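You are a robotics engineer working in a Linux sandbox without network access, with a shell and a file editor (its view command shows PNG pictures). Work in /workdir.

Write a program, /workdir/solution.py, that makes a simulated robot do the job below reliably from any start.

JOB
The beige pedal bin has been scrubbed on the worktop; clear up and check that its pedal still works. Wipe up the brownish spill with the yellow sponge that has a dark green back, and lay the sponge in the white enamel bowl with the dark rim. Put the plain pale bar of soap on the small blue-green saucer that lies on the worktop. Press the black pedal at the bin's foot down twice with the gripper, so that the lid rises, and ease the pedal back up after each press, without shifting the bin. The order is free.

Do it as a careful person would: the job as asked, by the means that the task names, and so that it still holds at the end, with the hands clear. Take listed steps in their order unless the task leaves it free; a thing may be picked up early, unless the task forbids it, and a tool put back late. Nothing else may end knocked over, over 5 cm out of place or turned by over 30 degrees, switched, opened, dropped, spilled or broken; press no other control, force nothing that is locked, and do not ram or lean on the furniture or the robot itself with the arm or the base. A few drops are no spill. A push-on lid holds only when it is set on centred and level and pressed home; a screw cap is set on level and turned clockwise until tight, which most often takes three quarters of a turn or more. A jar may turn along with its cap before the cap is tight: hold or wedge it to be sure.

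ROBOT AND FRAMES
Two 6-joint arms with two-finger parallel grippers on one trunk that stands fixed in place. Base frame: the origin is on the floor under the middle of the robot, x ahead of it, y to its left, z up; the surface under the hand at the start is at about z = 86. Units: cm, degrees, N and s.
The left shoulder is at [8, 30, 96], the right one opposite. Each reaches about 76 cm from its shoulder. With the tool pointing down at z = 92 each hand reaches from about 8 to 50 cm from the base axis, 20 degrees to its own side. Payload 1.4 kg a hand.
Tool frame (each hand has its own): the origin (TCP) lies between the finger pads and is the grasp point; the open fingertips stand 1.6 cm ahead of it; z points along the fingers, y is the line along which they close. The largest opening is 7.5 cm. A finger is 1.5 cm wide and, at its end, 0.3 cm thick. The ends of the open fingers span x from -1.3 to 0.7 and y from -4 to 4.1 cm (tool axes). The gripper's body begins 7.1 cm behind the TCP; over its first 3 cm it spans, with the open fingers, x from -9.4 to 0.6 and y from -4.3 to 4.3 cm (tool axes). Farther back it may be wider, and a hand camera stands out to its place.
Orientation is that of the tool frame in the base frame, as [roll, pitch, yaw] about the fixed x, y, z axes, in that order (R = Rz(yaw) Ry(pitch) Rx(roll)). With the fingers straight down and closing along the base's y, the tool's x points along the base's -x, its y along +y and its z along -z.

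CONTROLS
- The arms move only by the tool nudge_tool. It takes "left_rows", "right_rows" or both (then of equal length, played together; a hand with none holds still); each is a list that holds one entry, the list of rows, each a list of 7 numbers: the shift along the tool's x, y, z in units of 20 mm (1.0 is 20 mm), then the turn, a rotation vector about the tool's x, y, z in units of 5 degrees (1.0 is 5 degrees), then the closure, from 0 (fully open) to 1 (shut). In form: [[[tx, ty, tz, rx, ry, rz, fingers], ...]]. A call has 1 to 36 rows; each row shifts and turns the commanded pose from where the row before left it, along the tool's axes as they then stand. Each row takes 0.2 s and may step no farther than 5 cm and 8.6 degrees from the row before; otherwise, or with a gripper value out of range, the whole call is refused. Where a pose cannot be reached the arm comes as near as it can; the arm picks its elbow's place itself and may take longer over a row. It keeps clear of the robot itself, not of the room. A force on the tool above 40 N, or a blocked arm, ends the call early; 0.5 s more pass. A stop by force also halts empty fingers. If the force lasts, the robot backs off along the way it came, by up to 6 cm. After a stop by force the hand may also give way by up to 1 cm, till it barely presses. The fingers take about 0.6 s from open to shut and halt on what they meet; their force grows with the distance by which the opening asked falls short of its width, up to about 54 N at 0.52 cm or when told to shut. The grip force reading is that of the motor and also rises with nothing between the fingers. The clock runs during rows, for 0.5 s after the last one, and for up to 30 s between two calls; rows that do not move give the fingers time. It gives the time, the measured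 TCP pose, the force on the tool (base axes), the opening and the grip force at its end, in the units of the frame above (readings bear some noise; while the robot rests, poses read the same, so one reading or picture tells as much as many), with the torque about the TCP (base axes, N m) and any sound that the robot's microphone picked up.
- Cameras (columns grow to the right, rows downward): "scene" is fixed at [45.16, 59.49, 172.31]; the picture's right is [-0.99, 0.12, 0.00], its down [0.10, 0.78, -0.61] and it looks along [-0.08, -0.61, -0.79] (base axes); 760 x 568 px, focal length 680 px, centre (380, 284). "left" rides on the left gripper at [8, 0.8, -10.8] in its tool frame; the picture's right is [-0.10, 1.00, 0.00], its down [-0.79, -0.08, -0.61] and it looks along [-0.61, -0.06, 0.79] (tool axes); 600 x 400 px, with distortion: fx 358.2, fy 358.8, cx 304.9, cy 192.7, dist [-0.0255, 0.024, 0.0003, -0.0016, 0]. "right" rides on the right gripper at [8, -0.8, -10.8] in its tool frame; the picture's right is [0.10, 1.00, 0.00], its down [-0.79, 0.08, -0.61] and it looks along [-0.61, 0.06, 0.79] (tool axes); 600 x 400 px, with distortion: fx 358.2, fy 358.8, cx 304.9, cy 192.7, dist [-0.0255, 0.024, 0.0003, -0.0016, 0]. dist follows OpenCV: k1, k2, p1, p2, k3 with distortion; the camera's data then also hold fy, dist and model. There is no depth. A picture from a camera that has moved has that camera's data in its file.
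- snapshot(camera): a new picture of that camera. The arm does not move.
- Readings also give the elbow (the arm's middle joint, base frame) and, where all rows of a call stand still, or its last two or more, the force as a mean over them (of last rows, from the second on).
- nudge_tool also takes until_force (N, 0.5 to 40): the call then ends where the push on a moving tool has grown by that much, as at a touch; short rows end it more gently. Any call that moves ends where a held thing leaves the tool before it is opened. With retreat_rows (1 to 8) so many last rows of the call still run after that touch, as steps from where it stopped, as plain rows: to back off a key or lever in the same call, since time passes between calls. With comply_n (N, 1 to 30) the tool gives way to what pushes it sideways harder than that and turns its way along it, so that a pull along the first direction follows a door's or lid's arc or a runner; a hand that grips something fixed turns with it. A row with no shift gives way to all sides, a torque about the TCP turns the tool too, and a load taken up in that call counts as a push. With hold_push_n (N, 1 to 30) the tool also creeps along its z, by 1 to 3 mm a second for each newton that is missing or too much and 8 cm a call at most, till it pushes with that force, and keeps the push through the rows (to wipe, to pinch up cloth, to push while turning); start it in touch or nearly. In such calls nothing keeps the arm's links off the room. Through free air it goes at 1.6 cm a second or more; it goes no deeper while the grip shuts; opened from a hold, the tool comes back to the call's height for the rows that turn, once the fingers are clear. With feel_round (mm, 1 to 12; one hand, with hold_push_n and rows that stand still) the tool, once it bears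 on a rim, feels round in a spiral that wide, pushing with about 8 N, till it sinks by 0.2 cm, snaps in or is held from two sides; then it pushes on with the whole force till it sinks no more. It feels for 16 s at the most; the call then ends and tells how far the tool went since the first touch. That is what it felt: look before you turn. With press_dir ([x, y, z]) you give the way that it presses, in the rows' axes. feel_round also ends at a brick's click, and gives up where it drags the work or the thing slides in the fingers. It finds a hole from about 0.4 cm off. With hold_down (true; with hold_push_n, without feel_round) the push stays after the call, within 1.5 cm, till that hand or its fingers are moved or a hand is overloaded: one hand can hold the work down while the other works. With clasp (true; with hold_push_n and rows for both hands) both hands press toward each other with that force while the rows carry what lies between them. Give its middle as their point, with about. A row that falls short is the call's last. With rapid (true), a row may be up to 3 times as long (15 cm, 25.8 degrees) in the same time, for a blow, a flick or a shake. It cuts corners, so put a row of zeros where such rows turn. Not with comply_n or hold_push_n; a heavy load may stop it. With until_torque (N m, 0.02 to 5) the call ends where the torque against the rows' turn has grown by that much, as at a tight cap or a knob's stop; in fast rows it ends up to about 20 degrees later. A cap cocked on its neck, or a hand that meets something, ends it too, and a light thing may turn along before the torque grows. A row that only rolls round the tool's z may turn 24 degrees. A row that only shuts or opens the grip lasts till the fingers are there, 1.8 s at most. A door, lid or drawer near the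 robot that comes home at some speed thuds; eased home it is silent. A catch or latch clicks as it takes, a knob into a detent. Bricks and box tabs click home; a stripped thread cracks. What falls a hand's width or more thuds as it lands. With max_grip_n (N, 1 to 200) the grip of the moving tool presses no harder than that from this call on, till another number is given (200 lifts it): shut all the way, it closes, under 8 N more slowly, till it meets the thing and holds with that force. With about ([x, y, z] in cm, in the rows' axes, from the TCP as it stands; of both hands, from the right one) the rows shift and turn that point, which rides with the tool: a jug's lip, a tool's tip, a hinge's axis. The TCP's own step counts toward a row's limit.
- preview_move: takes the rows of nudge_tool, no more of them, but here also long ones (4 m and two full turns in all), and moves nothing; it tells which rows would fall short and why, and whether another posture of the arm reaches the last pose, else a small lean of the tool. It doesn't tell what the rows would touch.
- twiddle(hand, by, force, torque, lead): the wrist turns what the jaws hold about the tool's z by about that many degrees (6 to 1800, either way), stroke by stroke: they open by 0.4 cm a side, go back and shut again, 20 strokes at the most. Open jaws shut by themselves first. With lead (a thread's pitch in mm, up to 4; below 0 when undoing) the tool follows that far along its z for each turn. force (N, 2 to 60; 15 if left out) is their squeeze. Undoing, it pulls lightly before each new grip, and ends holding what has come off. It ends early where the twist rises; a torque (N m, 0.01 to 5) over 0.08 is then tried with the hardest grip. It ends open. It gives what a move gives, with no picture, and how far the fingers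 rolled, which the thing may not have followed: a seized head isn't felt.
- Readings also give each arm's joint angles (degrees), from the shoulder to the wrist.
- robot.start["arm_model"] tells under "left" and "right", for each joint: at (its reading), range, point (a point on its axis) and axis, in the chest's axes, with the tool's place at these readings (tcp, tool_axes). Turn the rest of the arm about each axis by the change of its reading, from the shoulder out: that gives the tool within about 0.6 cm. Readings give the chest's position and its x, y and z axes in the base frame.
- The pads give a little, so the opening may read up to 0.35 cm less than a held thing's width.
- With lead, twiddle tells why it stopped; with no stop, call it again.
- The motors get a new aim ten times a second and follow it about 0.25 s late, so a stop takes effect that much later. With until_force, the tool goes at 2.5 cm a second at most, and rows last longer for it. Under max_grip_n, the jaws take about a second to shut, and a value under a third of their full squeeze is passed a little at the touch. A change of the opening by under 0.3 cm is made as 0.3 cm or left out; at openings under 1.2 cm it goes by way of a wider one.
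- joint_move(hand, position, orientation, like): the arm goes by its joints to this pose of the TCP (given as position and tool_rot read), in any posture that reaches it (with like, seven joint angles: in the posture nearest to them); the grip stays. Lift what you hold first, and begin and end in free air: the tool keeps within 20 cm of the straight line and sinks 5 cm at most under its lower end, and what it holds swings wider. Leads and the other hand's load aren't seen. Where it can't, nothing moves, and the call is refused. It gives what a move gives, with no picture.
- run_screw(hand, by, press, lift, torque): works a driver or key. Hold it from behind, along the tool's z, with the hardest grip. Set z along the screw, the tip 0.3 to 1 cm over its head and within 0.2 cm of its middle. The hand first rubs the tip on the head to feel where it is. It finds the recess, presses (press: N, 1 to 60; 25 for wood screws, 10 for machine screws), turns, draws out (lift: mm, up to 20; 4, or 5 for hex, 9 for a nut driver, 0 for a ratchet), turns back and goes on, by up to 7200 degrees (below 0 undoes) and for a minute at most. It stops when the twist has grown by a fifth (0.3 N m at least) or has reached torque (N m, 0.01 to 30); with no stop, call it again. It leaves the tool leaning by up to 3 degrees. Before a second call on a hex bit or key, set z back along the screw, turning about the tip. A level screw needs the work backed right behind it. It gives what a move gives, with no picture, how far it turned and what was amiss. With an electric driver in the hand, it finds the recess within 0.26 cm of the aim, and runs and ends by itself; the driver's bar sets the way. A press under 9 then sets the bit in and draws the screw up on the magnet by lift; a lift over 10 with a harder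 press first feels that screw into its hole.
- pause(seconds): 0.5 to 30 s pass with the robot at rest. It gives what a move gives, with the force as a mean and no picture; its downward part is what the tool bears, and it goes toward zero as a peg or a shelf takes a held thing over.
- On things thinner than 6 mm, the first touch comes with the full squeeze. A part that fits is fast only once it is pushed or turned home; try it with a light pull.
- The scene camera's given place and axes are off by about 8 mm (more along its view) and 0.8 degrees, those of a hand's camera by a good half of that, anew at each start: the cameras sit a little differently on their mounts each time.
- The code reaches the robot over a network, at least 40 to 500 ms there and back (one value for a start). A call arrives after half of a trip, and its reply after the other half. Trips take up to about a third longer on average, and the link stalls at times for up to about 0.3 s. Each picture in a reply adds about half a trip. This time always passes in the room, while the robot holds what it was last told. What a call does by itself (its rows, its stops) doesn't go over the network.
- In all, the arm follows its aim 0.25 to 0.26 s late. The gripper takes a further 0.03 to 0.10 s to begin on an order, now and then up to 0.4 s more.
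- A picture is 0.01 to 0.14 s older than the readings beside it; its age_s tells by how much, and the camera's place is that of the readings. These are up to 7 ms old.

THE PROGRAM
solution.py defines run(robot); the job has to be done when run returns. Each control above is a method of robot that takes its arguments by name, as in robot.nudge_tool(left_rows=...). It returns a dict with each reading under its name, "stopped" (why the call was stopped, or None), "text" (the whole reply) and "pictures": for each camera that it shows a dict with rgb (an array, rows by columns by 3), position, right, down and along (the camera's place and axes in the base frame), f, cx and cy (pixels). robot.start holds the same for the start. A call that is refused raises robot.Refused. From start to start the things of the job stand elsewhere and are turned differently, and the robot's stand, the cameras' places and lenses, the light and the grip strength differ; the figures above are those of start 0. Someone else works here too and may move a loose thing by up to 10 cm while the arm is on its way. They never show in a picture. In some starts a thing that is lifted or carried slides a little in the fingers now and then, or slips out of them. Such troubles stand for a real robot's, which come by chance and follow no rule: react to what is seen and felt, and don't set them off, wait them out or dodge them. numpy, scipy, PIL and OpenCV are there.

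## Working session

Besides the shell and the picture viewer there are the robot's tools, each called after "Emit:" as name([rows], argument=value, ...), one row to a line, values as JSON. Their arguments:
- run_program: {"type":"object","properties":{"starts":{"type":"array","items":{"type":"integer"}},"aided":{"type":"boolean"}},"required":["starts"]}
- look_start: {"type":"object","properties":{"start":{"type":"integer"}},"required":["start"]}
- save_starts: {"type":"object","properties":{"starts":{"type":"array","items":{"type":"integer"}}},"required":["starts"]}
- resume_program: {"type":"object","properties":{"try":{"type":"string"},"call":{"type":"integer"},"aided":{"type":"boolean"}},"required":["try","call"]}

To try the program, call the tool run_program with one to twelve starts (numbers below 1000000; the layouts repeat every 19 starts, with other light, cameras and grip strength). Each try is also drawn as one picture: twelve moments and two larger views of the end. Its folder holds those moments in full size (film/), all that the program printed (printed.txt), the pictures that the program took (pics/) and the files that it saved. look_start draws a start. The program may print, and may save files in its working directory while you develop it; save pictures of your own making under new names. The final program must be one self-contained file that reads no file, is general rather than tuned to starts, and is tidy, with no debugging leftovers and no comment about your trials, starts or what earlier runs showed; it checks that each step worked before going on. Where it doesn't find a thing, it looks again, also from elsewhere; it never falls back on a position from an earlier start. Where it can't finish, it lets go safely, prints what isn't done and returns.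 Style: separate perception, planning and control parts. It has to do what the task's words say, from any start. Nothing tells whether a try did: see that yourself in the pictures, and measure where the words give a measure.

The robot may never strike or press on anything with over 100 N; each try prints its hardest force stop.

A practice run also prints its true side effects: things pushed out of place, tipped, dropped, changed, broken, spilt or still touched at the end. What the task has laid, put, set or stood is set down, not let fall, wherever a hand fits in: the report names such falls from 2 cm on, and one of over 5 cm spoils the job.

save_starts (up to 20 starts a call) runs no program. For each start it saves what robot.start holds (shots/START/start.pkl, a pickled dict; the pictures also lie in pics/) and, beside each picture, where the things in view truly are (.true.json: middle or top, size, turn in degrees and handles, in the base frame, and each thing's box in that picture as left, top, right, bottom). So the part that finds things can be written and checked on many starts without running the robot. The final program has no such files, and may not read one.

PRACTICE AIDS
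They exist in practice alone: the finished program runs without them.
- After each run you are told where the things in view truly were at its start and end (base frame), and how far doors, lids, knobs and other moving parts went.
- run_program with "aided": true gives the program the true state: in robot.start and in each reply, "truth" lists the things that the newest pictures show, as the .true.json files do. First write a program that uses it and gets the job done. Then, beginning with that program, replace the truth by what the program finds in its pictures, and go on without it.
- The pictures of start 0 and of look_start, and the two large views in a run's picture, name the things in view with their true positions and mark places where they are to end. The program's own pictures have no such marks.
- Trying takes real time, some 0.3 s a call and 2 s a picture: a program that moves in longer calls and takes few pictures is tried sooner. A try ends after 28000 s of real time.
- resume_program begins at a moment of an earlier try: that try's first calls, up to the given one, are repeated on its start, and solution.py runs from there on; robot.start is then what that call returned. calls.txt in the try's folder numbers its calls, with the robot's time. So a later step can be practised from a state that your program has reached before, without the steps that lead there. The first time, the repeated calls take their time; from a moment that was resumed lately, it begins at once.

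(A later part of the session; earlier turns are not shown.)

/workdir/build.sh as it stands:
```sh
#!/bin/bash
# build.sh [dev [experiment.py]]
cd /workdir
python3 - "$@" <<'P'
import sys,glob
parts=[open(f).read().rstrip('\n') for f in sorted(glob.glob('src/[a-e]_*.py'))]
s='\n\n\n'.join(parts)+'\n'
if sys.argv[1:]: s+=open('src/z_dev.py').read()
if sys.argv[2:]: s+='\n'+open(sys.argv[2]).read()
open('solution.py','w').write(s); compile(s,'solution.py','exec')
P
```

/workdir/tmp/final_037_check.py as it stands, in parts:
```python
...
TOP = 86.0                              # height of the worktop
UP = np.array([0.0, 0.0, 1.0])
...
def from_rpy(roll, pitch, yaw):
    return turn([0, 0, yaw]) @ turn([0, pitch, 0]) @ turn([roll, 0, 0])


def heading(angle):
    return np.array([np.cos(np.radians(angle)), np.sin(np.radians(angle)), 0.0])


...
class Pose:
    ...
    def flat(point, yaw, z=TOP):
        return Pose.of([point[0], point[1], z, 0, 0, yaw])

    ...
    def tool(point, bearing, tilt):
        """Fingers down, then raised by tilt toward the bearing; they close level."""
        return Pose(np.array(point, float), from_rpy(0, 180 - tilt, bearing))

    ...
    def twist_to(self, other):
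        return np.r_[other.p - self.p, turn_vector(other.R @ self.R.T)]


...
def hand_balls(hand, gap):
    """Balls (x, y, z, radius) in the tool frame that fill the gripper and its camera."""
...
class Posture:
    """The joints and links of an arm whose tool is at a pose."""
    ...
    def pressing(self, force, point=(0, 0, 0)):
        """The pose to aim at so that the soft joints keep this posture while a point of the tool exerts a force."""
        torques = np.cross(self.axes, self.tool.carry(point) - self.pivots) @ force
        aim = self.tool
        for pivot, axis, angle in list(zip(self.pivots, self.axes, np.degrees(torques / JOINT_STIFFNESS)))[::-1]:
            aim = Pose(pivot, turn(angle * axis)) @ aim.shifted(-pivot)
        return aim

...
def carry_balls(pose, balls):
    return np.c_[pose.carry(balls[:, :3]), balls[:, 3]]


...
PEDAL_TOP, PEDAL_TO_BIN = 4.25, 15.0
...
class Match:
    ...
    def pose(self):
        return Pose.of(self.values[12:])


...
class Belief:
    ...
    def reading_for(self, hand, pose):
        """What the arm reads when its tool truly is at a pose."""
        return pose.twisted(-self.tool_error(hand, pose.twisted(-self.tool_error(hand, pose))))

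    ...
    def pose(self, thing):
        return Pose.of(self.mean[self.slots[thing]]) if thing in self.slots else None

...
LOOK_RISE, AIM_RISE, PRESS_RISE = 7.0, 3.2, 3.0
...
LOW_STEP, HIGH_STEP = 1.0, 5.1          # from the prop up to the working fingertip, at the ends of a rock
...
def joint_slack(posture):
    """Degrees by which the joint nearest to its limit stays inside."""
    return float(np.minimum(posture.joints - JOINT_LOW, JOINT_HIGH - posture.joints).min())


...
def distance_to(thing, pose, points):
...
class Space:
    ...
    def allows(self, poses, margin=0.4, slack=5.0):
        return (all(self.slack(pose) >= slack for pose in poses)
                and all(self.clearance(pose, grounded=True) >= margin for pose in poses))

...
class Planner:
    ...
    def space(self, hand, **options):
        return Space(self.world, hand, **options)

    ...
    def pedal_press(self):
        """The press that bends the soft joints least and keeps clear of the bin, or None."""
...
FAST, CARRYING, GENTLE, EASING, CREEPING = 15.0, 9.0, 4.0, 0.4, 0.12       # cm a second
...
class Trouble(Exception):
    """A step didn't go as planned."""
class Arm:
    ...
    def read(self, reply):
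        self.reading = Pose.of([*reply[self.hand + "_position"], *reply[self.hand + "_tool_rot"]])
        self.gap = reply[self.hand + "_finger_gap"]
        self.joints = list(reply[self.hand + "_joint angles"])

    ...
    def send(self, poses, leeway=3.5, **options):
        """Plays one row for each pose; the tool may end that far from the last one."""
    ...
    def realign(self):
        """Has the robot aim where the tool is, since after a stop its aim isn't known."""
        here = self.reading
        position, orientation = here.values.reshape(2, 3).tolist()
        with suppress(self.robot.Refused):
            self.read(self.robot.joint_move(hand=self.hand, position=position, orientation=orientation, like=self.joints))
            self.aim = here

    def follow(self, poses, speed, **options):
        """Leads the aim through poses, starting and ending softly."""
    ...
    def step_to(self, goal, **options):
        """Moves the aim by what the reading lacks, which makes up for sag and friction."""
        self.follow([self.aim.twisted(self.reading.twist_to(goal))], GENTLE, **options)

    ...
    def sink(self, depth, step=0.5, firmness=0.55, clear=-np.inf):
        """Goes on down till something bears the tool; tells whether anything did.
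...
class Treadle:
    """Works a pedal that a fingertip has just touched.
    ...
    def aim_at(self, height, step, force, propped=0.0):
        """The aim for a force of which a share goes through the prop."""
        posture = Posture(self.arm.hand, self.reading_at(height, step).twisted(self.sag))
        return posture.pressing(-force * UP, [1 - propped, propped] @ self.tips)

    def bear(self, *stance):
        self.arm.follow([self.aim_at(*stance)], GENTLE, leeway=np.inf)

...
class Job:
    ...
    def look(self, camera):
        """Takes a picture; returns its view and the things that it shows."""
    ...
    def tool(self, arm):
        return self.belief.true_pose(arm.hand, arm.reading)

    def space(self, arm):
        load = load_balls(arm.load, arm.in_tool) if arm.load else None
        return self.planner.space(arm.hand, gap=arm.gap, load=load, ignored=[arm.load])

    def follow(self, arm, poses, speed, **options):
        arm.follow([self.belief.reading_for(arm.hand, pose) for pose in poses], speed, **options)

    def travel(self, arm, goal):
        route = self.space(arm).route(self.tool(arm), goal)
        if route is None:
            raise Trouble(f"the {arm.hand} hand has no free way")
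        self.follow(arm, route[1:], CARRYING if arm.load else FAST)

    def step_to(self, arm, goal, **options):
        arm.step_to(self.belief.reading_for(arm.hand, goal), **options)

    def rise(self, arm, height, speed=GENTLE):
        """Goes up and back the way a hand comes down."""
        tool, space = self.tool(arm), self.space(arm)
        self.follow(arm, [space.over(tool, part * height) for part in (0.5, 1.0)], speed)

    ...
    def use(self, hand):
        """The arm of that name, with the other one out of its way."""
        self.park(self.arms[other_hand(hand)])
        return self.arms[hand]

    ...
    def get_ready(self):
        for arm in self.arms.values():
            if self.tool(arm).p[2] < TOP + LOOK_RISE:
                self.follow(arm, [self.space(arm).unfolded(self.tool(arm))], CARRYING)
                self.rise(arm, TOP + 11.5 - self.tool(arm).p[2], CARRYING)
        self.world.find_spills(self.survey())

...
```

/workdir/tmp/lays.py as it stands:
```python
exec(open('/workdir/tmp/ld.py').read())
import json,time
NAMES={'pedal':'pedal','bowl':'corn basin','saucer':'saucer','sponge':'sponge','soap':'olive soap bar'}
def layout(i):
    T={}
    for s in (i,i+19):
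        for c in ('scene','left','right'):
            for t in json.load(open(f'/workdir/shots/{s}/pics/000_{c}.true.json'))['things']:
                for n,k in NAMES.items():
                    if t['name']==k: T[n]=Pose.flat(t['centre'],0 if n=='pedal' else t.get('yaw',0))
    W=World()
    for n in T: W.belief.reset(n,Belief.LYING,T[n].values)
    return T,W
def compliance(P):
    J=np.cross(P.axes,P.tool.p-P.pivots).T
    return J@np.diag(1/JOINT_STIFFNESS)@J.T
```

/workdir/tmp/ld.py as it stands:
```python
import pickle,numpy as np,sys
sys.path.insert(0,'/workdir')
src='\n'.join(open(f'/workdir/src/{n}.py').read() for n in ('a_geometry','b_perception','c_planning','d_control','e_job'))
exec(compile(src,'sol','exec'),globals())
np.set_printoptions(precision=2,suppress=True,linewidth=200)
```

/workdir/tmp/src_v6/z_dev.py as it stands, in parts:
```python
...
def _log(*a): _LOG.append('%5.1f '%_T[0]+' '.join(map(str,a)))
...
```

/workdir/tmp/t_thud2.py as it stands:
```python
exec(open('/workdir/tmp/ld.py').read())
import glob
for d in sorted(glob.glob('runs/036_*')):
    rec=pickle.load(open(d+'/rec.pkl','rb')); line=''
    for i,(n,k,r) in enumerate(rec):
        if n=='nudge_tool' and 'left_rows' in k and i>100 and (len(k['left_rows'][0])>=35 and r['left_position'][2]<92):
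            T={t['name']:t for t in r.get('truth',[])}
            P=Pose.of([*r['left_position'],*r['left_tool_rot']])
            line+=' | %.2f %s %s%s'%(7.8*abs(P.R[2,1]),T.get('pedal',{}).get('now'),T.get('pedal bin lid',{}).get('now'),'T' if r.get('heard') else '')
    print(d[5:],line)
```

```bash
cd /workdir; cat src/a_geometry.py
```

```text
"""Clear up the worktop and test the pedal bin.

The soap goes on the saucer, the spill is wiped up, the sponge goes in the bowl
and the bin's pedal is pressed twice.  Parts: geometry, perception, planning,
control and the job itself.  Units are cm, degrees and N, in the base frame.
"""
from contextlib import suppress
from dataclasses import dataclass
from functools import cached_property
from itertools import product

import cv2
import numpy as np
from scipy import ndimage

# =============================================================================
# Geometry
# =============================================================================

TOP = 86.0                              # height of the worktop
UP = np.array([0.0, 0.0, 1.0])
SIDE = {"left": 1, "right": -1}
SHOULDER_AHEAD, UPPER_ARM, FOREARM, WRIST_LINK = 2.0, 26.39, 25.23, 7.39
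ELBOW_STRAIGHT = 13.77                  # the elbow's reading with the arm stretched
JOINT_STIFFNESS = np.array([8000, 8000, 8000, 1000, 1000, 1000])    # N cm a radian
WRIST_IN_TOOL = np.array([-4.37, 0.0, -16.65])


def turn(vector):
    """Rotation matrix of a rotation vector."""
    return cv2.Rodrigues(np.radians(np.asarray(vector, float)))[0]


def turn_vector(matrix):
    return np.degrees(cv2.Rodrigues(matrix)[0].ravel())


def from_rpy(roll, pitch, yaw):
    return turn([0, 0, yaw]) @ turn([0, pitch, 0]) @ turn([roll, 0, 0])


def heading(angle):
    return np.array([np.cos(np.radians(angle)), np.sin(np.radians(angle)), 0.0])


def azimuth(vector):
    return float(np.degrees(np.arctan2(vector[1], vector[0])))


def wrap(angle, period=360):
    return (angle + period / 2) % period - period / 2


def apart(a, b):
    """Distance of two points seen from above."""
    return float(np.hypot(a[0] - b[0], a[1] - b[1]))


@dataclass(frozen=True)
class Pose:
    p: np.ndarray
    R: np.ndarray

    @staticmethod
    def of(values):
        """From x, y, z, roll, pitch, yaw."""
        return Pose(np.array(values[:3], float), from_rpy(*values[3:]))

    @staticmethod
    def flat(point, yaw, z=TOP):
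        return Pose.of([point[0], point[1], z, 0, 0, yaw])

    @staticmethod
    def tool(point, bearing, tilt):
        """Fingers down, then raised by tilt toward the bearing; they close level."""
        return Pose(np.array(point, float), from_rpy(0, 180 - tilt, bearing))

    @property
    def values(self):
        R = self.R
        return np.r_[self.p, np.degrees([np.arctan2(R[2, 1], R[2, 2]), -np.arcsin(np.clip(R[2, 0], -1, 1))]), self.yaw]

    @property
    def yaw(self):
        return azimuth(self.R[:, 0])

    @property
    def inverse(self):
        return Pose(-self.R.T @ self.p, self.R.T)

    def __matmul__(self, other):
        return Pose(self.p + self.R @ other.p, self.R @ other.R)

    def carry(self, points):
        return np.asarray(points, float) @ self.R.T + self.p

    def shifted(self, shift):
        return Pose(self.p + shift, self.R)

    def twisted(self, twist):
        """Shifted by twist[:3] and turned about its own origin by twist[3:]."""
        return Pose(self.p + twist[:3], turn(twist[3:]) @ self.R)

    def twist_to(self, other):
        return np.r_[other.p - self.p, turn_vector(other.R @ self.R.T)]


def arm_base(hand):
    return np.array([6.0, 30.0 * SIDE[hand], 96.0])


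def nearer_hand(point):
    return min(SIDE, key=lambda hand: apart(point, arm_base(hand)))


def other_hand(hand):
    return next(other for other in SIDE if other != hand)


def chain(first, last, count):
    return np.linspace(np.array(first, float), np.array(last, float), count)


def hand_balls(hand, gap):
    """Balls (x, y, z, radius) in the tool frame that fill the gripper and its camera."""
    y, lens = gap / 2, 0.8 * SIDE[hand]
    half = np.vstack([chain([0.4, y + 0.15, 1.35, 0.25], [0.0, y + 1.1, -6.5, 0.8], 10),
                      chain([-1.1, y + 0.15, 1.35, 0.25], [-4.5, y + 1.0, -4.5, 0.8], 4),
                      chain([-2.0, y + 1.0, -6.4, 1.0], [-8.6, y + 1.0, -6.4, 1.0], 4),
                      chain([-0.9, 3.2, -8.6, 1.7], [-7.9, 3.2, -8.6, 1.7], 4)])
    return np.vstack([half, half * [1, -1, 1, 1],
                      chain([-0.9, 0, -8.6, 1.7], [-7.9, 0, -8.6, 1.7], 3),
                      chain([-4.4, 0, -11.5, 3.2], [-4.4, 0, -16.6, 3.2], 3),
                      chain([0.0, 0, -13.0, 0.8], [6.5, lens, -11.7, 0.8], 5),
                      [[8.7, lens, -11.7, 1.7]]])


class Posture:
    """The joints and links of an arm whose tool is at a pose."""

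    def __init__(self, hand, tool):
        base, fingers = arm_base(hand), tool.R[:, 2]
        wrist = tool.carry(WRIST_IN_TOOL)
        swing = azimuth(wrist - base)
        ahead, across = heading(swing), heading(swing + 90)
        pitch = np.arctan2(fingers @ ahead, fingers[2]) % (2 * np.pi)
        link = np.sin(pitch) * ahead + np.cos(pitch) * UP
        shoulder, knuckle = base + SHOULDER_AHEAD * ahead, wrist - WRIST_LINK * link
        span = knuckle - shoulder
        self.stretch = float(np.linalg.norm(span))
        bend = np.arccos(np.clip((self.stretch ** 2 - UPPER_ARM ** 2 - FOREARM ** 2) / (2 * UPPER_ARM * FOREARM), -1, 1))
        lean = np.arctan2(span @ ahead, span[2]) - np.arctan2(FOREARM * np.sin(bend), UPPER_ARM + FOREARM * np.cos(bend))
        elbow = shoulder + UPPER_ARM * (np.sin(lean) * ahead + np.cos(lean) * UP)
        under = np.cos(pitch) * ahead - np.sin(pitch) * UP
        sideways = np.arcsin(np.clip(fingers @ across, -1, 1))
        roll = np.arctan2(-under @ tool.R[:, 1], under @ tool.R[:, 0])
        self.tool = tool
        self.joints = np.r_[swing, np.degrees([lean, bend, pitch - lean - bend, sideways, roll])]
        self.joints += [0, 0, ELBOW_STRAIGHT, -ELBOW_STRAIGHT, 0, 0]
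        self.pivots = np.array([base, shoulder, elbow, knuckle, wrist, wrist])
        self.axes = np.array([UP, across, across, across, under, fingers])

    @property
    def jacobian(self):
        """The tool's twist for a degree of each joint."""
        return np.vstack([np.radians(np.cross(self.axes, self.tool.p - self.pivots).T), self.axes.T])

    def pressing(self, force, point=(0, 0, 0)):
        """The pose to aim at so that the soft joints keep this posture while a point of the tool exerts a force."""
        torques = np.cross(self.axes, self.tool.carry(point) - self.pivots) @ force
        aim = self.tool
        for pivot, axis, angle in list(zip(self.pivots, self.axes, np.degrees(torques / JOINT_STIFFNESS)))[::-1]:
            aim = Pose(pivot, turn(angle * axis)) @ aim.shifted(-pivot)
        return aim

    @property
    def balls(self):
        """Balls that fill the links from the shoulder to the wrist's motor."""
        _, shoulder, elbow, knuckle, wrist, _ = self.pivots
        return np.vstack([chain([*shoulder, 4.5], [*elbow, 6.0], 6), chain([*elbow, 7.5], [*knuckle, 4.5], 7),
                          chain([*(wrist + 1.5 * self.axes[4]), 3.5], [*(wrist - 6.0 * self.axes[4]), 4.0], 3)])


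def carry_balls(pose, balls):
    return np.c_[pose.carry(balls[:, :3]), balls[:, 3]]
```

```bash
cd /workdir; export OMP_NUM_THREADS=1; cat tmp/x_sweep.py; echo; cat tmp/t_thud.py; python3 tmp/t_thud2.py; python3 - <<'E'
import pickle
rec=pickle.load(open('runs/040_start215/rec.pkl','rb'))
for n,k,r in rec:
    if r.get('heard'): print(r['heard'], [l for l in r['text'].split('\n') if 'heard' in l])
print([t for t in rec[-1][2]['truth'] if 'pedal' in t['name']])
E
grep -h XX runs/038_*/log.txt | cut -c1-250 | head -40
```

```text
def experiment(self):
    from dataclasses import replace
    self.get_ready()
    press = self.planner.pedal_press(); arm = self.use(press.hand); sg=np.sign(press.lean)
    self.travel(arm, press.tool_at(self.belief.pose("pedal"), PEDAL_TOP + PRESS_RISE))
    self.look(arm.hand); pedal=self.belief.pose("pedal"); self.look("scene"); _log('XX',press)
    def now():
        T={t['name']:t for t in _REC[-1][2].get('truth',[])}
        return T.get('pedal',{}).get('now',9), T.get('pedal bin lid',{}).get('now')
    def trial(name,la,lb,rows,rate,start):
        for height in (1.4, 0.5): self.step_to(arm, press.tool_at(pedal, PEDAL_TOP + height))
        if not arm.sink(2.1, step=0.3, firmness=0.3): raise Trouble('missed')
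        cur=[press]
        t = Treadle(arm, press.tips, lambda h, s: self.belief.reading_for(arm.hand, cur[0].tool_at(pedal, h, s)))
        t.press(); t.bear(LOW_STEP, LOW_STEP, 12, 0.6)
        def aim(lean,step):
            cur[0]=replace(press,lean=sg*lean); return t.aim_at(step,step,12,np.interp(step,[LOW_STEP,PEDAL_TOP],[0.6,0.35]))
        def go(l0,l1,s0,s1,n):
            m=len(_REC); arm.send([aim(l,s) for l,s in zip(np.linspace(l0,l1,n+1)[1:],np.linspace(s0,s1,n+1)[1:])],leeway=np.inf)
            p,l=now(); return ' %.1f%s%s'%(p,'' if l is None else '/%.1f'%l,'T' if any('thud' in str(r.get('heard')) for _,_,r in _REC[m:]) else '')
        pre=la+(la-lb)/abs(la-lb)*3 if la!=lb else la
        o=go(abs(press.lean),pre,LOW_STEP,3.1,20); s=3.1; o+=go(pre,la,s,s+.2,5); s+=.2
        while now()[0]>start and s<5:
            ds=np.clip((now()[0]-start)*.43*.8,.08,.5); o+=go(la,la,s,s+ds,int(ds/.05)+1); s+=ds
        o+=' |'
        for k in range(4):
            o+=go(la,lb,s,s+rate*rows*.2,rows); s+=rate*rows*.2; la,lb=lb,la
            if now()[0]<0.05 and (now()[1] or 0)<0.05: break
        o+=' |'+go(la,la,s,s+.3,10); s+=.3; o+=go(la,abs(press.lean),s,max(s,HIGH_STEP),10); cur[0]=press
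        t.bear(HIGH_STEP, HIGH_STEP, 0.0)
        self.follow(arm, [press.tool_at(pedal, HIGH_STEP + 1, HIGH_STEP), press.tool_at(pedal, PEDAL_TOP + 2.4)], GENTLE)
        _log('XX',name,o)
    for rep in range(2):
        for v in (('up4',8,36,36,.08,.7),('dn4',36,8,36,.08,.7),('up7',8,36,20,.08,.5),('dn7',36,8,20,.08,.5),('up4s',8,36,36,.04,.5)):
            try: trial(*v)
            except Trouble as e:
                _log('XX',v[0],'TROUBLE',e); arm.realign(); self.rise(arm,4); self.travel(arm, press.tool_at(pedal, PEDAL_TOP + PRESS_RISE))

exec(open('/workdir/tmp/ld.py').read())
import glob,collections
out=collections.defaultdict(list)
for d in sorted(glob.glob('runs/03[0-6]_*')):
    try: rec=pickle.load(open(d+'/rec.pkl','rb'))
    except Exception: continue
    ped=None
    for n,k,r in rec:
        for t in r.get('truth',[]):
            if t['name']=='pedal' and ped is None: ped=tuple(t['centre'][:2])
    for i,(n,k,r) in enumerate(rec[:-4]):
        if n=='nudge_tool' and 'left_rows' in k and len(k['left_rows'][0])==36 and rec[i+1][0]=='nudge_tool' and len(rec[i+1][1].get('left_rows',[[]])[0])==36 and i+2<len(rec) and len(rec[i+2][1].get('left_rows',[[]])[0])==35:
            th=['thud' in str(rec[j][2].get('heard')) for j in range(i,i+4)]
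            P=[Pose.of([*rec[j][2]['left_position'],*rec[j][2]['left_tool_rot']]) for j in range(i,i+3)]
            y=P[1].R[:,1]; y=y*np.sign(y[2]); J=rec[i+1][2]['left_joint angles']
            out[(ped,round(azimuth(y)/15)*15)].append((int(np.argmax(th)) if any(th) else -1,[round(7.8*abs(p.R[2,1]),2) for p in P],J))
for k,v in sorted(out.items()):
    print(k,len(v),collections.Counter(x[0] for x in v),np.mean([x[1] for x in v],0).round(2),np.std([x[1] for x in v],0).round(2),v[0][2])
036_start114  | 3.03 2.5 None | 3.88 0.6 None | 4.55 -0.0 NoneT | 3.18 2.2 None | 4.01 0.3 None | 4.60 -0.0 NoneT
036_start119  | 2.67 2.7 None | 3.58 0.7 None | 4.28 -0.0 NoneT | 2.78 2.5 None | 3.63 0.6 None | 4.32 -0.0 None
036_start120  | 3.17 2.6 26.9 | 4.00 0.6 6.7 | 4.64 -0.0 -0.0 | 3.20 2.5 26.1 | 4.03 0.6 6.0 | 4.65 -0.0 -0.0T
036_start123  | 3.12 2.4 None | 3.98 0.4 None | 4.62 -0.0 NoneT | 3.15 2.3 None | 3.98 0.4 None | 4.66 -0.0 None
036_start124  | 3.21 2.6 27.1 | 4.08 0.6 6.0 | 4.70 -0.0 -0.0T | 3.30 2.4 24.8 | 4.12 0.5 4.9 | 4.78 -0.0 -0.0T
036_start125  | 3.27 3.1 None | 4.05 1.2 12.9 | 4.76 -0.0 -0.0 | 3.25 3.1 None | 4.02 1.3 13.7 | 4.77 -0.0 -0.0T
036_start128  | 3.43 2.8 None | 4.21 0.9 None | 4.90 -0.0 NoneT | 3.39 2.8 None | 4.20 0.9 None | 4.92 -0.0 NoneT
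036_start129  | 3.03 2.6 27.0 | 3.89 0.6 6.7 | 4.51 -0.0 -0.0T | 2.97 2.7 28.5 | 3.83 0.8 8.0 | 4.47 -0.0 -0.0T
036_start130  | 3.10 2.5 26.5 | 3.94 0.6 6.5 | 4.56 -0.0 -0.0 | 3.04 2.7 27.8 | 3.85 0.8 8.6 | 4.56 -0.0 -0.0T
036_start135  | 3.19 2.1 None | 4.08 0.1 None | 4.68 -0.0 NoneT | 3.23 2.0 None | 4.04 0.2 None | 4.71 -0.0 NoneT
036_start136  | 3.50 3.3 None | 4.31 1.3 13.5 | 5.05 -0.0 -0.0T | 3.61 3.0 None | 4.33 1.2 12.8 | 5.05 -0.0 -0.0
036_start154  | 3.17 2.2 22.9 | 4.00 0.3 3.5 | 4.66 -0.0 -0.0T | 3.04 2.5 25.9 | 3.91 0.5 5.6 | 4.61 -0.0 -0.0
click ['heard: click']
click ['heard: click']
thud ['heard: thud']
[{'name': 'pedal', 'centre': [50.0, 45.0, 89.9], 'handles': [[49.7, 45.0, 90.4]], 'moves': 'turns', 'axis': [0.0, -1.0, 0.0], 'pivot': [74.5, 45.0, 89.6], 'now': -0.0, 'shut_open': [0.0, 6.0]}]
 46.5 XX Press(hand='left', bearing=0, lean=24, side=1)
 92.8 XX up4  3.0 2.6/27.7 1.6/17.0 0.9/9.4 0.7/7.6 | 0.0/-0.0 | -0.0/-0.0 -0.0/-0.0
138.6 XX dn4  3.9 3.1 2.4/24.9 0.5/5.1 | -0.0/-0.0T | -0.0/-0.0 -0.0/-0.0
182.7 XX up7  3.0 2.7/28.2 1.6/16.3 0.8/8.3 0.5/5.2 | 0.0/-0.0T | -0.0/-0.0 -0.0/-0.0
224.9 XX dn7  3.9 3.2 2.3/23.6 0.4/4.7 | -0.0/-0.0 | -0.0/-0.0 -0.0/-0.0
271.5 XX up4s  3.2 2.7/28.5 1.8/18.4 0.7/7.2 0.5/4.9 | 0.0/-0.0 | -0.0/-0.0 -0.0/-0.0
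317.2 XX up4  3.1 2.8/29.3 1.8/18.5 0.8/8.3 0.7/7.8 | 0.0/-0.0T | -0.0/-0.0 -0.0/-0.0
363.3 XX dn4  3.6 2.9/30.4 2.0/21.2 0.5/5.1 | -0.0/-0.0T | -0.0/-0.0 -0.0/-0.0
408.1 XX up7  3.0 2.6/27.8 1.6/16.3 0.7/7.3 0.6/6.3 0.3/3.6 | 0.0/-0.0 | -0.0/-0.0 -0.0/-0.0
451.6 XX dn7  3.7 3.0 2.1/21.6 0.1/1.4 | -0.0/-0.0T | -0.0/-0.0 -0.0/-0.0
499.4 XX up4s  3.1 2.7/28.2 1.5/16.2 0.8/8.8 0.6/6.5 0.5/5.2 | 0.0/-0.0 | -0.0/-0.0 -0.0/-0.0
 43.4 XX Press(hand='left', bearing=0, lean=-24, side=-1)
 91.2 XX up4  3.3 2.9 1.9/20.0 1.0/10.5 0.7/7.7 | 0.0/-0.0 | -0.0/-0.0 -0.0/-0.0
139.2 XX dn4  4.0 3.4 2.4/25.0 0.9/9.3 0.3/2.8 | -0.0/-0.0 | -0.0/-0.0 -0.0/-0.0
185.1 XX up7  3.2 2.9 1.7/18.3 0.9/9.3 0.7/7.7 0.5/5.6 | 0.0/-0.0 | 0.0/-0.0 -0.0/-0.0
230.7 XX dn7  4.1 3.2 2.4/24.8 1.2/12.2 0.0/-0.0T | -0.0/-0.0 | -0.0/-0.0 -0.0/-0.0
279.8 XX up4s  3.2 2.9 1.7/18.0 0.9/9.4 0.6/6.3 0.4/4.1 | 0.0/-0.0 | -0.0/-0.0 -0.0/-0.0
327.4 XX up4  3.1 2.7/28.7 1.8/18.7 0.9/9.1 0.7/7.6 | 0.0/-0.0 | -0.0/-0.0 -0.0/-0.0
375.0 XX dn4  4.4 3.4 2.4/24.7 1.2/12.2 0.4/4.1 | -0.0/-0.0T | -0.0/-0.0 -0.0/-0.0
421.5 XX up7  3.1 2.6/27.7 1.6/16.4 0.8/8.2 0.6/6.7 0.5/5.3 | 0.0/-0.0 | -0.0/-0.0 -0.0/-0.0
466.5 XX dn7  3.9 3.2 2.2/22.9 0.7/6.9 0.1/1.3 | -0.0/-0.0 | -0.0/-0.0 -0.0/-0.0
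514.0 XX up4s  3.3 2.9 1.9/19.5 0.9/9.3 0.5/4.9 | 0.0/-0.0 | 0.0/-0.0 -0.0/-0.0
 53.6 XX Press(hand='left', bearing=0, lean=24, side=1)
106.4 XX up4  3.0 2.6/27.1 1.5/15.5 0.9/9.0 0.7/7.4 | 0.0/-0.0 | -0.0/-0.0 -0.0/-0.0
156.9 XX dn4  3.7 3.0 2.2/22.8 0.4/4.6 | -0.0/-0.0 | -0.0/-0.0 -0.0/-0.0
206.2 XX up7  3.0 2.5/26.6 1.4/14.9 0.8/8.2 0.5/5.5 | 0.0/-0.0 | -0.0/-0.0 -0.0/-0.0
252.8 XX dn7  3.6 2.8/29.8 1.8/19.1 0.3/3.7 | -0.0/-0.0T | -0.0/-0.0 -0.0/-0.0
304.3 XX up4s  3.0 2.7/28.3 1.6/16.5 0.8/8.0 0.5/4.9 | 0.0/-0.0 | -0.0/-0.0 -0.0/-0.0
355.9 XX up4  2.8/29.6 2.5/26.7 1.4/15.2 1.0/10.1 0.7/7.6 | 0.0/-0.0 | -0.0/-0.0 -0.0/-0.0
407.6 XX dn4  3.7 2.9 2.1/22.2 0.3/3.0 | -0.0/-0.0 | -0.0/-0.0 -0.0/-0.0
456.4 XX up7  3.0 2.7/28.0 1.6/16.5 0.7/7.1 0.6/6.2 0.4/4.4 | 0.0/-0.0 | -0.0/-0.0 -0.0/-0.0
503.6 XX dn7  3.9 3.2 2.2/23.2 0.3/3.4 | -0.0/-0.0T | -0.0/-0.0 -0.0/-0.0
557.1 XX up4s  2.9 2.6/27.8 1.5/16.2 0.8/8.4 0.6/6.5 0.4/3.8 | 0.0/-0.0 | -0.0/-0.0 -0.0/-0.0
 46.2 XX Press(hand='left', bearing=0, lean=24, side=1)
 93.6 XX up4  3.2 2.9 1.8/18.4 0.9/9.9 0.8/8.6 0.6/5.8 | 0.0/-0.0 | -0.0/-0.0 -0.0/-0.0
140.8 XX dn4  4.4 3.6 2.5/26.5 1.3/13.2 0.2/2.6 | -0.0/-0.0T | -0.0/-0.0 -0.0/-0.0
184.7 XX up7  3.4 3.1 2.0/20.9 0.9/9.3 0.7/7.1 0.5/5.0 | 0.0/-0.0T | 0.0/-0.0 -0.0/-0.0
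228.3 XX dn7  4.3 3.7 2.6/27.6 1.0/10.9 0.2/2.4 | -0.0/-0.0T | -0.0/-0.0 -0.0/-0.0
276.4 XX up4s  3.3 2.9 1.9/19.7 0.8/8.7 0.6/6.4 0.4/4.4 | 0.0/-0.0T | 0.0/-0.0 -0.0/-0.0
323.4 XX up4  3.2 2.8/29.6 1.9/19.5 0.9/9.4 0.7/7.8 | 0.0/-0.0 | -0.0/-0.0 -0.0/-0.0
```

```bash
cd /workdir; export OMP_NUM_THREADS=1; grep -n -E "PEDAL_|BIN_" src/b_perception.py | head -20; grep -n -A8 '"pedal":' src/b_perception.py | head -30; cat tmp/ld.py; cat tmp/ed.py; python3 - <<'E'
exec(open('/workdir/tmp/ld.py').read())
import glob,json,collections
S=collections.defaultdict(list)
for f in sorted(glob.glob('shots/*/pics/*scene.true.json')):
    st=int(f.split('/')[1].replace('start',''))
    T=json.load(open(f)); T=T if isinstance(T,list) else T.get('things',T)
    for t in T:
        if t['name']=='pedal': S[(tuple(t['centre'][:2]),tuple(t['axis']))].append(st%19)
for k,v in S.items(): print(k,sorted(set(v)))
E
grep -h XX runs/038_*/log.txt | awk '{n[$3]++; if ($0 ~ /T/) t[$3]++} END {for (k in n) print k,t[k]+0,n[k]}'
```

```text
8:PEDAL_TOP, PEDAL_TO_BIN = 4.25, 15.0
9:BIN_RADIUS, BIN_HEIGHT = 12.5, 38.0
58:    "pedal": Model((4.8, 9.3, PEDAL_TOP),
59:                   (rounded_box(4.8, 9.3, PEDAL_TOP - 0.85, PEDAL_TOP, 1.0, 0.2),
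60:                    np.vstack([ring(BIN_RADIUS - 0.3, z, x=PEDAL_TO_BIN) for z in (-0.1, 2.2)])), "black",
61:                   ((grid(3.2, 7.4, PEDAL_TOP), "black", 0.6),
63:                    (np.vstack([ring(9, z, 8, PEDAL_TO_BIN) for z in (9, 14)]), "white", 0.5)), (-30, 0, 30)),
483:             "pedal": [np.vstack([ring(BIN_RADIUS + 0.5, z, x=PEDAL_TO_BIN) for z in (0, BIN_HEIGHT)]),
484:                       np.vstack([grid(6, 11, z) for z in (BIN_HEIGHT - 6, BIN_HEIGHT - 2)])]}
691:        lid = ring(BIN_RADIUS, BIN_HEIGHT - 3, x=PEDAL_TO_BIN)
692:        hinge = np.array([PEDAL_TO_BIN + BIN_RADIUS, 0, BIN_HEIGHT - 3])
58:    "pedal": Model((4.8, 9.3, PEDAL_TOP),
59-                   (rounded_box(4.8, 9.3, PEDAL_TOP - 0.85, PEDAL_TOP, 1.0, 0.2),
60-                    np.vstack([ring(BIN_RADIUS - 0.3, z, x=PEDAL_TO_BIN) for z in (-0.1, 2.2)])), "black",
61-                   ((grid(3.2, 7.4, PEDAL_TOP), "black", 0.6),
62-                    (grid(2, 14, 1.0) - [7.5, 0, 0], "worktop", 0.4),
63-                    (np.vstack([ring(9, z, 8, PEDAL_TO_BIN) for z in (9, 14)]), "white", 0.5)), (-30, 0, 30)),
64-}
65-TUMBLED = {"soap": MODELS["soap"], "sponge": block_model(MODELS["sponge"].size, 0.7, 0.15, "sponge", "vivid")}    # either side up
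66-BACKGROUNDS = {"soap": ("worktop", "warm", "teal"), "sponge": ("worktop", "warm")}
--
483:             "pedal": [np.vstack([ring(BIN_RADIUS + 0.5, z, x=PEDAL_TO_BIN) for z in (0, BIN_HEIGHT)]),
484-                       np.vstack([grid(6, 11, z) for z in (BIN_HEIGHT - 6, BIN_HEIGHT - 2)])]}
485-    return list(MODELS[thing].parts) + extra.get(thing, [])
486-
487-
488-def padded_block(thing):
489-    length, width, height = MODELS[thing].size
490-    return rounded_box(length + 1, width + 1, -0.7, height + 0.7, 1, 0)
491-
import pickle,numpy as np,sys
sys.path.insert(0,'/workdir')
src='\n'.join(open(f'/workdir/src/{n}.py').read() for n in ('a_geometry','b_perception','c_planning','d_control','e_job'))
exec(compile(src,'sol','exec'),globals())
np.set_printoptions(precision=2,suppress=True,linewidth=200)
def sub(path, old, new, count=1):
    s=open(path).read(); assert s.count(old)>=1, (path, old); open(path,'w').write(s.replace(old,new,count))
def between(path, a, b, new):
    s=open(path).read(); i=s.index(a); j=s.index(b,i) if b else len(s); open(path,'w').write(s[:i]+new+s[j:])
g='/workdir/src/a_geometry.py'; b='/workdir/src/b_perception.py'; c='/workdir/src/c_planning.py'; d='/workdir/src/d_control.py'; e='/workdir/src/e_job.py'; z='/workdir/src/z_dev.py'
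((50.0, 30.0), (0.0, -1.0, 0.0)) [0]
((50.0, 35.0), (0.0, -1.0, 0.0)) [1, 12, 15]
((55.0, 30.0), (0.0, -1.0, 0.0)) [2, 4, 7, 9, 10, 13, 16, 17, 18]
((55.0, 20.0), (0.0, -1.0, 0.0)) [3, 11]
((55.0, 50.0), (0.0, -1.0, 0.0)) [14]
((55.0, 25.0), (0.0, -1.0, 0.0)) [5]
((50.0, 45.0), (0.0, -1.0, 0.0)) [6]
((50.0, 15.0), (0.0, -1.0, 0.0)) [8]
dn7 7 12
up4s 2 12
up4 3 12
Press(hand='left', 0 6
up7 4 12
dn4 5 12
```

View /workdir/runs/039_start215/pics/159_left.png

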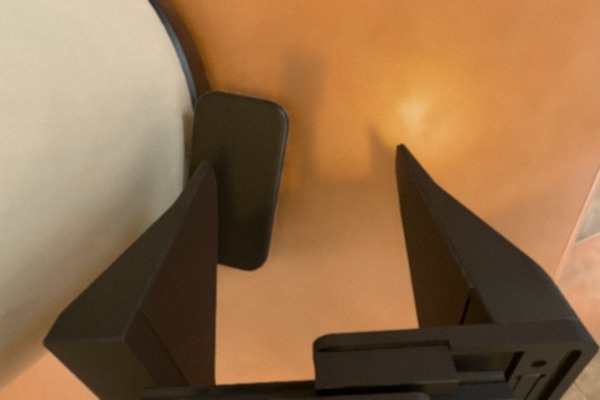

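```bash
cd /workdir; export OMP_NUM_THREADS=1; cat tmp/t_pp.py | head -30; cat > tmp/t_tog.py <<'E'
exec(open('/workdir/tmp/ld.py').read())
import glob,json
@dataclass(frozen=True)
class P2:
    hand:str; bearing:float; lean:float; side:int; gap:float
    @property
    def tips(s):
        c=-1.1 if s.lean*s.side>0 else 0.5
        return np.array([[c,s.gap/2*s.side,1.6],[c,-(s.gap/2+.3)*s.side,1.6]])
    def slope(s,step): return np.degrees(np.arcsin(step/(s.gap+.3)))
    def tool_at(s,pedal,height,slope):
        axes=from_rpy(s.lean,-slope,s.bearing)@from_rpy(180,0,90*s.side)
        spot=np.array([-0.4,-1.8*heading(s.bearing)[1],height])
        return Pose.flat(pedal.p,pedal.yaw)@Pose(spot-axes@s.tips[0],axes)
if __name__=='__main__':
  for xy in ((50,30),(55,30),(55,20),(55,50),(50,45),(50,15)):
    pedal=Pose.flat(xy,0); o=[]
    for way in product(['left'],range(-60,61,15),(-24,-18,-12,-6,6,12,18,24),(1,-1),(4.9,)):
        p=P2(*way); sh=p.slope(PEDAL_TOP); se=sh+9; he=(p.gap+.3)*np.sin(np.radians(se))
        ends=((p.tool_at(pedal,PEDAL_TOP,p.slope(1.0)),16,p.tips[0]),(p.tool_at(pedal,he,se),16,p.tips.mean(0)))
        sl=min(joint_slack(Posture('left',t)) for t,_,_ in ends)
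        aims=[Posture('left',t).pressing(-f*UP,q) for t,f,q in ends]
        sa=min(joint_slack(Posture('left',a)) for a in aims)
        b=[np.linalg.norm(t.twist_to(a)[3:]) for (t,_,_),a in zip(ends,aims)]
        clr=min((distance_to('bin',pedal,B[:,:3])-B[:,3]).min() for B in [carry_balls(t,hand_balls('left',p.gap)) for t in (p.tool_at(pedal,PEDAL_TOP+3,p.slope(1)),ends[0][0],ends[1][0])])
        B=carry_balls(ends[1][0],hand_balls('left',p.gap)); B=B[np.linalg.norm(B[:,:3]-ends[1][0].p,axis=1)>6]; fl=(B[:,2]-B[:,3]-TOP).min()
        if sl>8 and sa>3 and clr>1.0: o.append((round(b[0],1),round(b[1],1),way[1:4],round(sl),round(sa),round(clr,1),round(fl,1),Posture('left',ends[1][0]).joints.round().tolist()))
    print(xy,len(o))
    for x in sorted(o)[:4]: print('   ',x)
E
python3 tmp/t_tog.py | sed 's/np.float64//g'
```

```text
exec(open('/workdir/tmp/lays.py').read())
seen=set()
for i in range(19):
    T,W=layout(i); ped=T['pedal']; res=[]
    key=tuple(ped.p[:2].round())
    if key in seen: continue
    seen.add(key)
    W.belief.reset('soap',Belief.LYING,T['saucer'].shifted([0,0,.7]).values); W.belief.reset('sponge',Belief.LYING,T['bowl'].shifted([0,0,.7]).values)
    hand=nearer_hand(ped.p); S=Space(W,hand,gap=0,ignored=['pedal'])
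    pr=Planner(W).pedal_press(); P=Posture(pr.hand,pr.tool_at(ped)); C=compliance(P)
    print(i,ped.p[:2],'dist %.0f'%apart(ped.p,arm_base(hand)),'now k=%.1f Kzz=%.1f'%(1/C[2,2],np.linalg.inv(C)[2,2]),P.joints.round(),'clr %.1f'%S.clearance(P.tool))
    for bearing,tilt,roll,py in product(range(-60,61,15),range(12,44,3),range(-120,121,30),(-2,0,2)):
        t=Press(hand,Pose.tool([0,0,0],bearing,tilt).R@turn([0,0,roll]),py).tool_at(ped); P=Posture(hand,t)
        if joint_slack(P)<8: continue
        res.append((compliance(P)[2,2],bearing,tilt,roll,py,t,P))
    res.sort(key=lambda r:r[0]); n=0
    for r in res:
        c=S.clearance(r[5])
        if c>1.5 and S.clearance(r[5].shifted(-2.7*UP))>0.5:
            C=compliance(r[6]); print('    k=%.1f Kzz=%.1f clr %.1f'%(1/C[2,2],np.linalg.inv(C)[2,2],c),r[1:5],r[6].joints.round(),'slack up',round(S.slack(r[5].shifted(4*UP)))); n+=1
            if n>=2: break
(50, 30) 48
    ((12.4), (17.5), (-15, -24, -1), 16, 17, (1.4), (0.3), [24.0, 26.0, 127.0, -16.0, -56.0, -60.0])
    ((12.4), (17.5), (15, 24, 1), 16, 17, (1.4), (0.3), [-24.0, 26.0, 127.0, -16.0, 56.0, 60.0])
    ((12.5), (18.9), (-15, -18, -1), 21, 20, (1.4), (0.7), [23.0, 23.0, 133.0, -25.0, -50.0, -65.0])
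    ((12.5), (18.9), (15, 18, 1), 21, 20, (1.4), (0.7), [-23.0, 23.0, 133.0, -25.0, 50.0, 65.0])
(55, 30) 46
    ((13.1), (20.3), (-15, -18, -1), 13, 12, (1.4), (0.7), [20.0, 30.0, 121.0, -22.0, -48.0, -68.0])
    ((13.1), (20.3), (15, 18, 1), 13, 12, (1.4), (0.7), [-20.0, 30.0, 121.0, -22.0, 48.0, 68.0])
    ((13.5), (22.1), (-15, -12, -1), 18, 15, (1.5), (0.9), [18.0, 27.0, 127.0, -29.0, -41.0, -71.0])
    ((13.5), (22.1), (15, 12, 1), 18, 15, (1.5), (0.9), [-18.0, 27.0, 127.0, -29.0, 41.0, 71.0])
(55, 20) 44
    ((12.8), (20.9), (15, 6, 1), 13, 11, (1.5), (1.1), [-31.0, 30.0, 119.0, -20.0, 45.0, 63.0])
    ((13.7), (19.9), (0, 24, 1), 9, 9, (2.2), (0.3), [-31.0, 33.0, 117.0, -21.0, 51.0, 69.0])
    ((13.9), (21.6), (0, 18, 1), 14, 12, (2.2), (0.7), [-30.0, 30.0, 123.0, -27.0, 44.0, 72.0])
    ((14.2), (23.5), (0, 12, 1), 18, 15, (2.2), (0.9), [-28.0, 27.0, 127.0, -32.0, 36.0, 75.0])
(55, 50) 39
    ((13.7), (20.4), (-15, 6, -1), 12, 8, (1.7), (1.5), [41.0, 36.0, 108.0, -17.0, -43.0, -60.0])
    ((15.0), (23.8), (15, -18, -1), 12, 9, (2.1), (0.7), [38.0, 32.0, 119.0, -30.0, -38.0, -78.0])
    ((15.2), (25.3), (0, 6, -1), 19, 14, (2.1), (1.5), [37.0, 29.0, 122.0, -32.0, -27.0, -73.0])
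    ((15.2), (25.7), (15, -12, -1), 15, 11, (2.1), (0.9), [36.0, 30.0, 123.0, -33.0, -30.0, -80.0])
(50, 45) 45
    ((10.6), (17.1), (-15, -12, -1), 9, 10, (1.5), (0.9), [42.0, 32.0, 112.0, 1.0, -58.0, -46.0])
    ((11.4), (18.2), (-15, -6, -1), 16, 15, (1.5), (1.1), [41.0, 28.0, 119.0, -11.0, -53.0, -52.0])
    ((12.1), (17.5), (0, -24, -1), 9, 10, (2.2), (0.3), [41.0, 31.0, 117.0, -9.0, -58.0, -57.0])
    ((12.3), (18.8), (0, -18, -1), 14, 14, (2.2), (0.7), [40.0, 28.0, 124.0, -18.0, -52.0, -62.0])
(50, 15) 45
    ((10.6), (17.1), (15, 12, 1), 9, 10, (1.5), (0.9), [-42.0, 32.0, 112.0, 1.0, 58.0, 46.0])
    ((11.4), (18.2), (15, 6, 1), 16, 15, (1.5), (1.1), [-41.0, 28.0, 119.0, -11.0, 53.0, 52.0])
    ((12.1), (17.5), (0, 24, 1), 9, 10, (2.2), (0.3), [-41.0, 31.0, 117.0, -9.0, 58.0, 57.0])
    ((12.3), (18.8), (0, 18, 1), 14, 14, (2.2), (0.7), [-40.0, 28.0, 124.0, -18.0, 52.0, 62.0])
```

```bash
cd /workdir; cat > tmp/x_tog.py <<'E'
@dataclass(frozen=True)
class P2:
    hand:str; bearing:float; lean:float; side:int; gap:float
    @property
    def tips(s):
        c=-1.1 if s.lean*s.side>0 else 0.5
        return np.array([[c,s.gap/2*s.side,1.6],[c,-(s.gap/2+.3)*s.side,1.6]])
    def slope(s,step): return np.degrees(np.arcsin(step/(s.gap+.3)))
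    def step(s,slope): return (s.gap+.3)*np.sin(np.radians(slope))
    def tool_at(s,pedal,height=PEDAL_TOP,step=LOW_STEP):
        axes=from_rpy(s.lean,-s.slope(step),s.bearing)@from_rpy(180,0,90*s.side)
        spot=np.array([-0.4,-1.8*heading(s.bearing)[1],height])
        return Pose.flat(pedal.p,pedal.yaw)@Pose(spot-axes@s.tips[0],axes)
def choose(self,gap,leans):
    pedal=self.belief.pose('pedal'); o=[]
    for way in product(['left'],range(-45,46,15),leans,(1,-1),(gap,)):
        p=P2(*way); he=p.step(p.slope(PEDAL_TOP)+10)
        ends=((p.tool_at(pedal),16,p.tips[0]),(p.tool_at(pedal,he,he),16,p.tips.mean(0)))
        if all(joint_slack(Posture('left',t))>10 for t,_,_ in ends):
            o.append((sum(np.linalg.norm(t.twist_to(Posture('left',t).pressing(-f*UP,q))*[2,2,2,1,1,1]) for t,f,q in ends),p,he))
    S=self.planner.space('left',gap=gap,ignored=['pedal'])
    for margin,(_,p,he) in product((1.4,0.9),sorted(o,key=lambda x:x[0])):
        if S.allows([p.tool_at(pedal,*q) for q in ((PEDAL_TOP+PRESS_RISE,LOW_STEP),(PEDAL_TOP,LOW_STEP),(LOW_STEP+2,LOW_STEP),(he+2,he))],margin,6.0): return p
def experiment(self):
    self.get_ready()
    press=self.planner.pedal_press(); arm=self.use('left')
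    self.travel(arm, press.tool_at(self.belief.pose("pedal"), PEDAL_TOP + PRESS_RISE))
    self.look(arm.hand); self.look("scene")
    def now():
        T={t['name']:t for t in _REC[-1][2].get('truth',[])}
        return T.get('pedal',{}).get('now',9), T.get('pedal bin lid',{}).get('now')
    def trial(gap,rate,force,leans):
        press=choose(self,gap,leans)
        if press is None: _log('XX',gap,'none'); return
        arm.closure=1-gap/7.5
        self.travel(arm, press.tool_at(self.belief.pose("pedal"), PEDAL_TOP + PRESS_RISE)); self.look(arm.hand); self.look('scene'); pedal=self.belief.pose("pedal")
        for height in (2.4,1.4, 0.6): self.step_to(arm, press.tool_at(pedal, PEDAL_TOP + height))
        if not arm.sink(2.1, step=0.3, firmness=0.3): raise Trouble('missed')
        t = Treadle(arm, press.tips, lambda h, s: self.belief.reading_for(arm.hand, press.tool_at(pedal, h, s)))
        ok=t.press(); o='%.1f'%now()[0]; t.bear(LOW_STEP, LOW_STEP, force, 0.6); sh=press.slope(PEDAL_TOP)
        def aim(sl):
            st=press.step(sl); return t.aim_at(st,st,force,np.interp(st,[LOW_STEP,PEDAL_TOP],[0.6,0.35]))
        def go(s0,s1,n):
            m=len(_REC); arm.send([aim(s) for s in np.linspace(s0,s1,n+1)[1:]],leeway=np.inf)
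            p,l=now(); r=_REC[-1][2]; y=self.tool(arm).R[:,1]*press.side
            return ' %.0f>%.0f:%.1f%s%s(%.0f)'%(s1,np.degrees(np.arcsin(y[2]/np.cos(0))),p,'' if l is None else '/%.1f'%l,'T' if any('thud' in str(r.get('heard')) for _,_,r in _REC[m:]) else '',r['left_ft_force'][2])
        s=sh-11; o+=go(press.slope(LOW_STEP),s,30)
        while s<sh+9.9:
            n=min(36,int(np.ceil((sh+10-s)/rate/.2))); s1=min(s+n*.2*rate,sh+10); o+=go(s,s1,n); s=s1
        he=press.step(s); m=len(_REC); t.bear(he,he,0.0)
        self.follow(arm,[press.tool_at(pedal,he+0.8,he),press.tool_at(pedal,he+1.5,3.0),press.tool_at(pedal,PEDAL_TOP+PRESS_RISE)],GENTLE)
        _log('XX',gap,rate,force,(press.bearing,press.lean,press.side),'ok' if ok else 'NOT',o,[r['heard'] for _,_,r in _REC[m:] if r.get('heard')] or '')
    for v in TRIALS:
        try: trial(*v)
        except Trouble as e:
            _log('XX',v,'TROUBLE',e); arm.realign(); self.rise(arm,4)
A=(-18,-12,12,18); B=(-6,6)
TRIALS=[(5.5,1.5,12,A),(5.5,3,12,A),(4.9,1.5,12,A),(4.9,3,12,A),(4.9,1.5,12,B),(4.9,3,12,B),(4.9,1.5,15,A),(4.9,3,15,A)]
E
./build.sh dev tmp/x_tog.py
```

```text
(no output)
```

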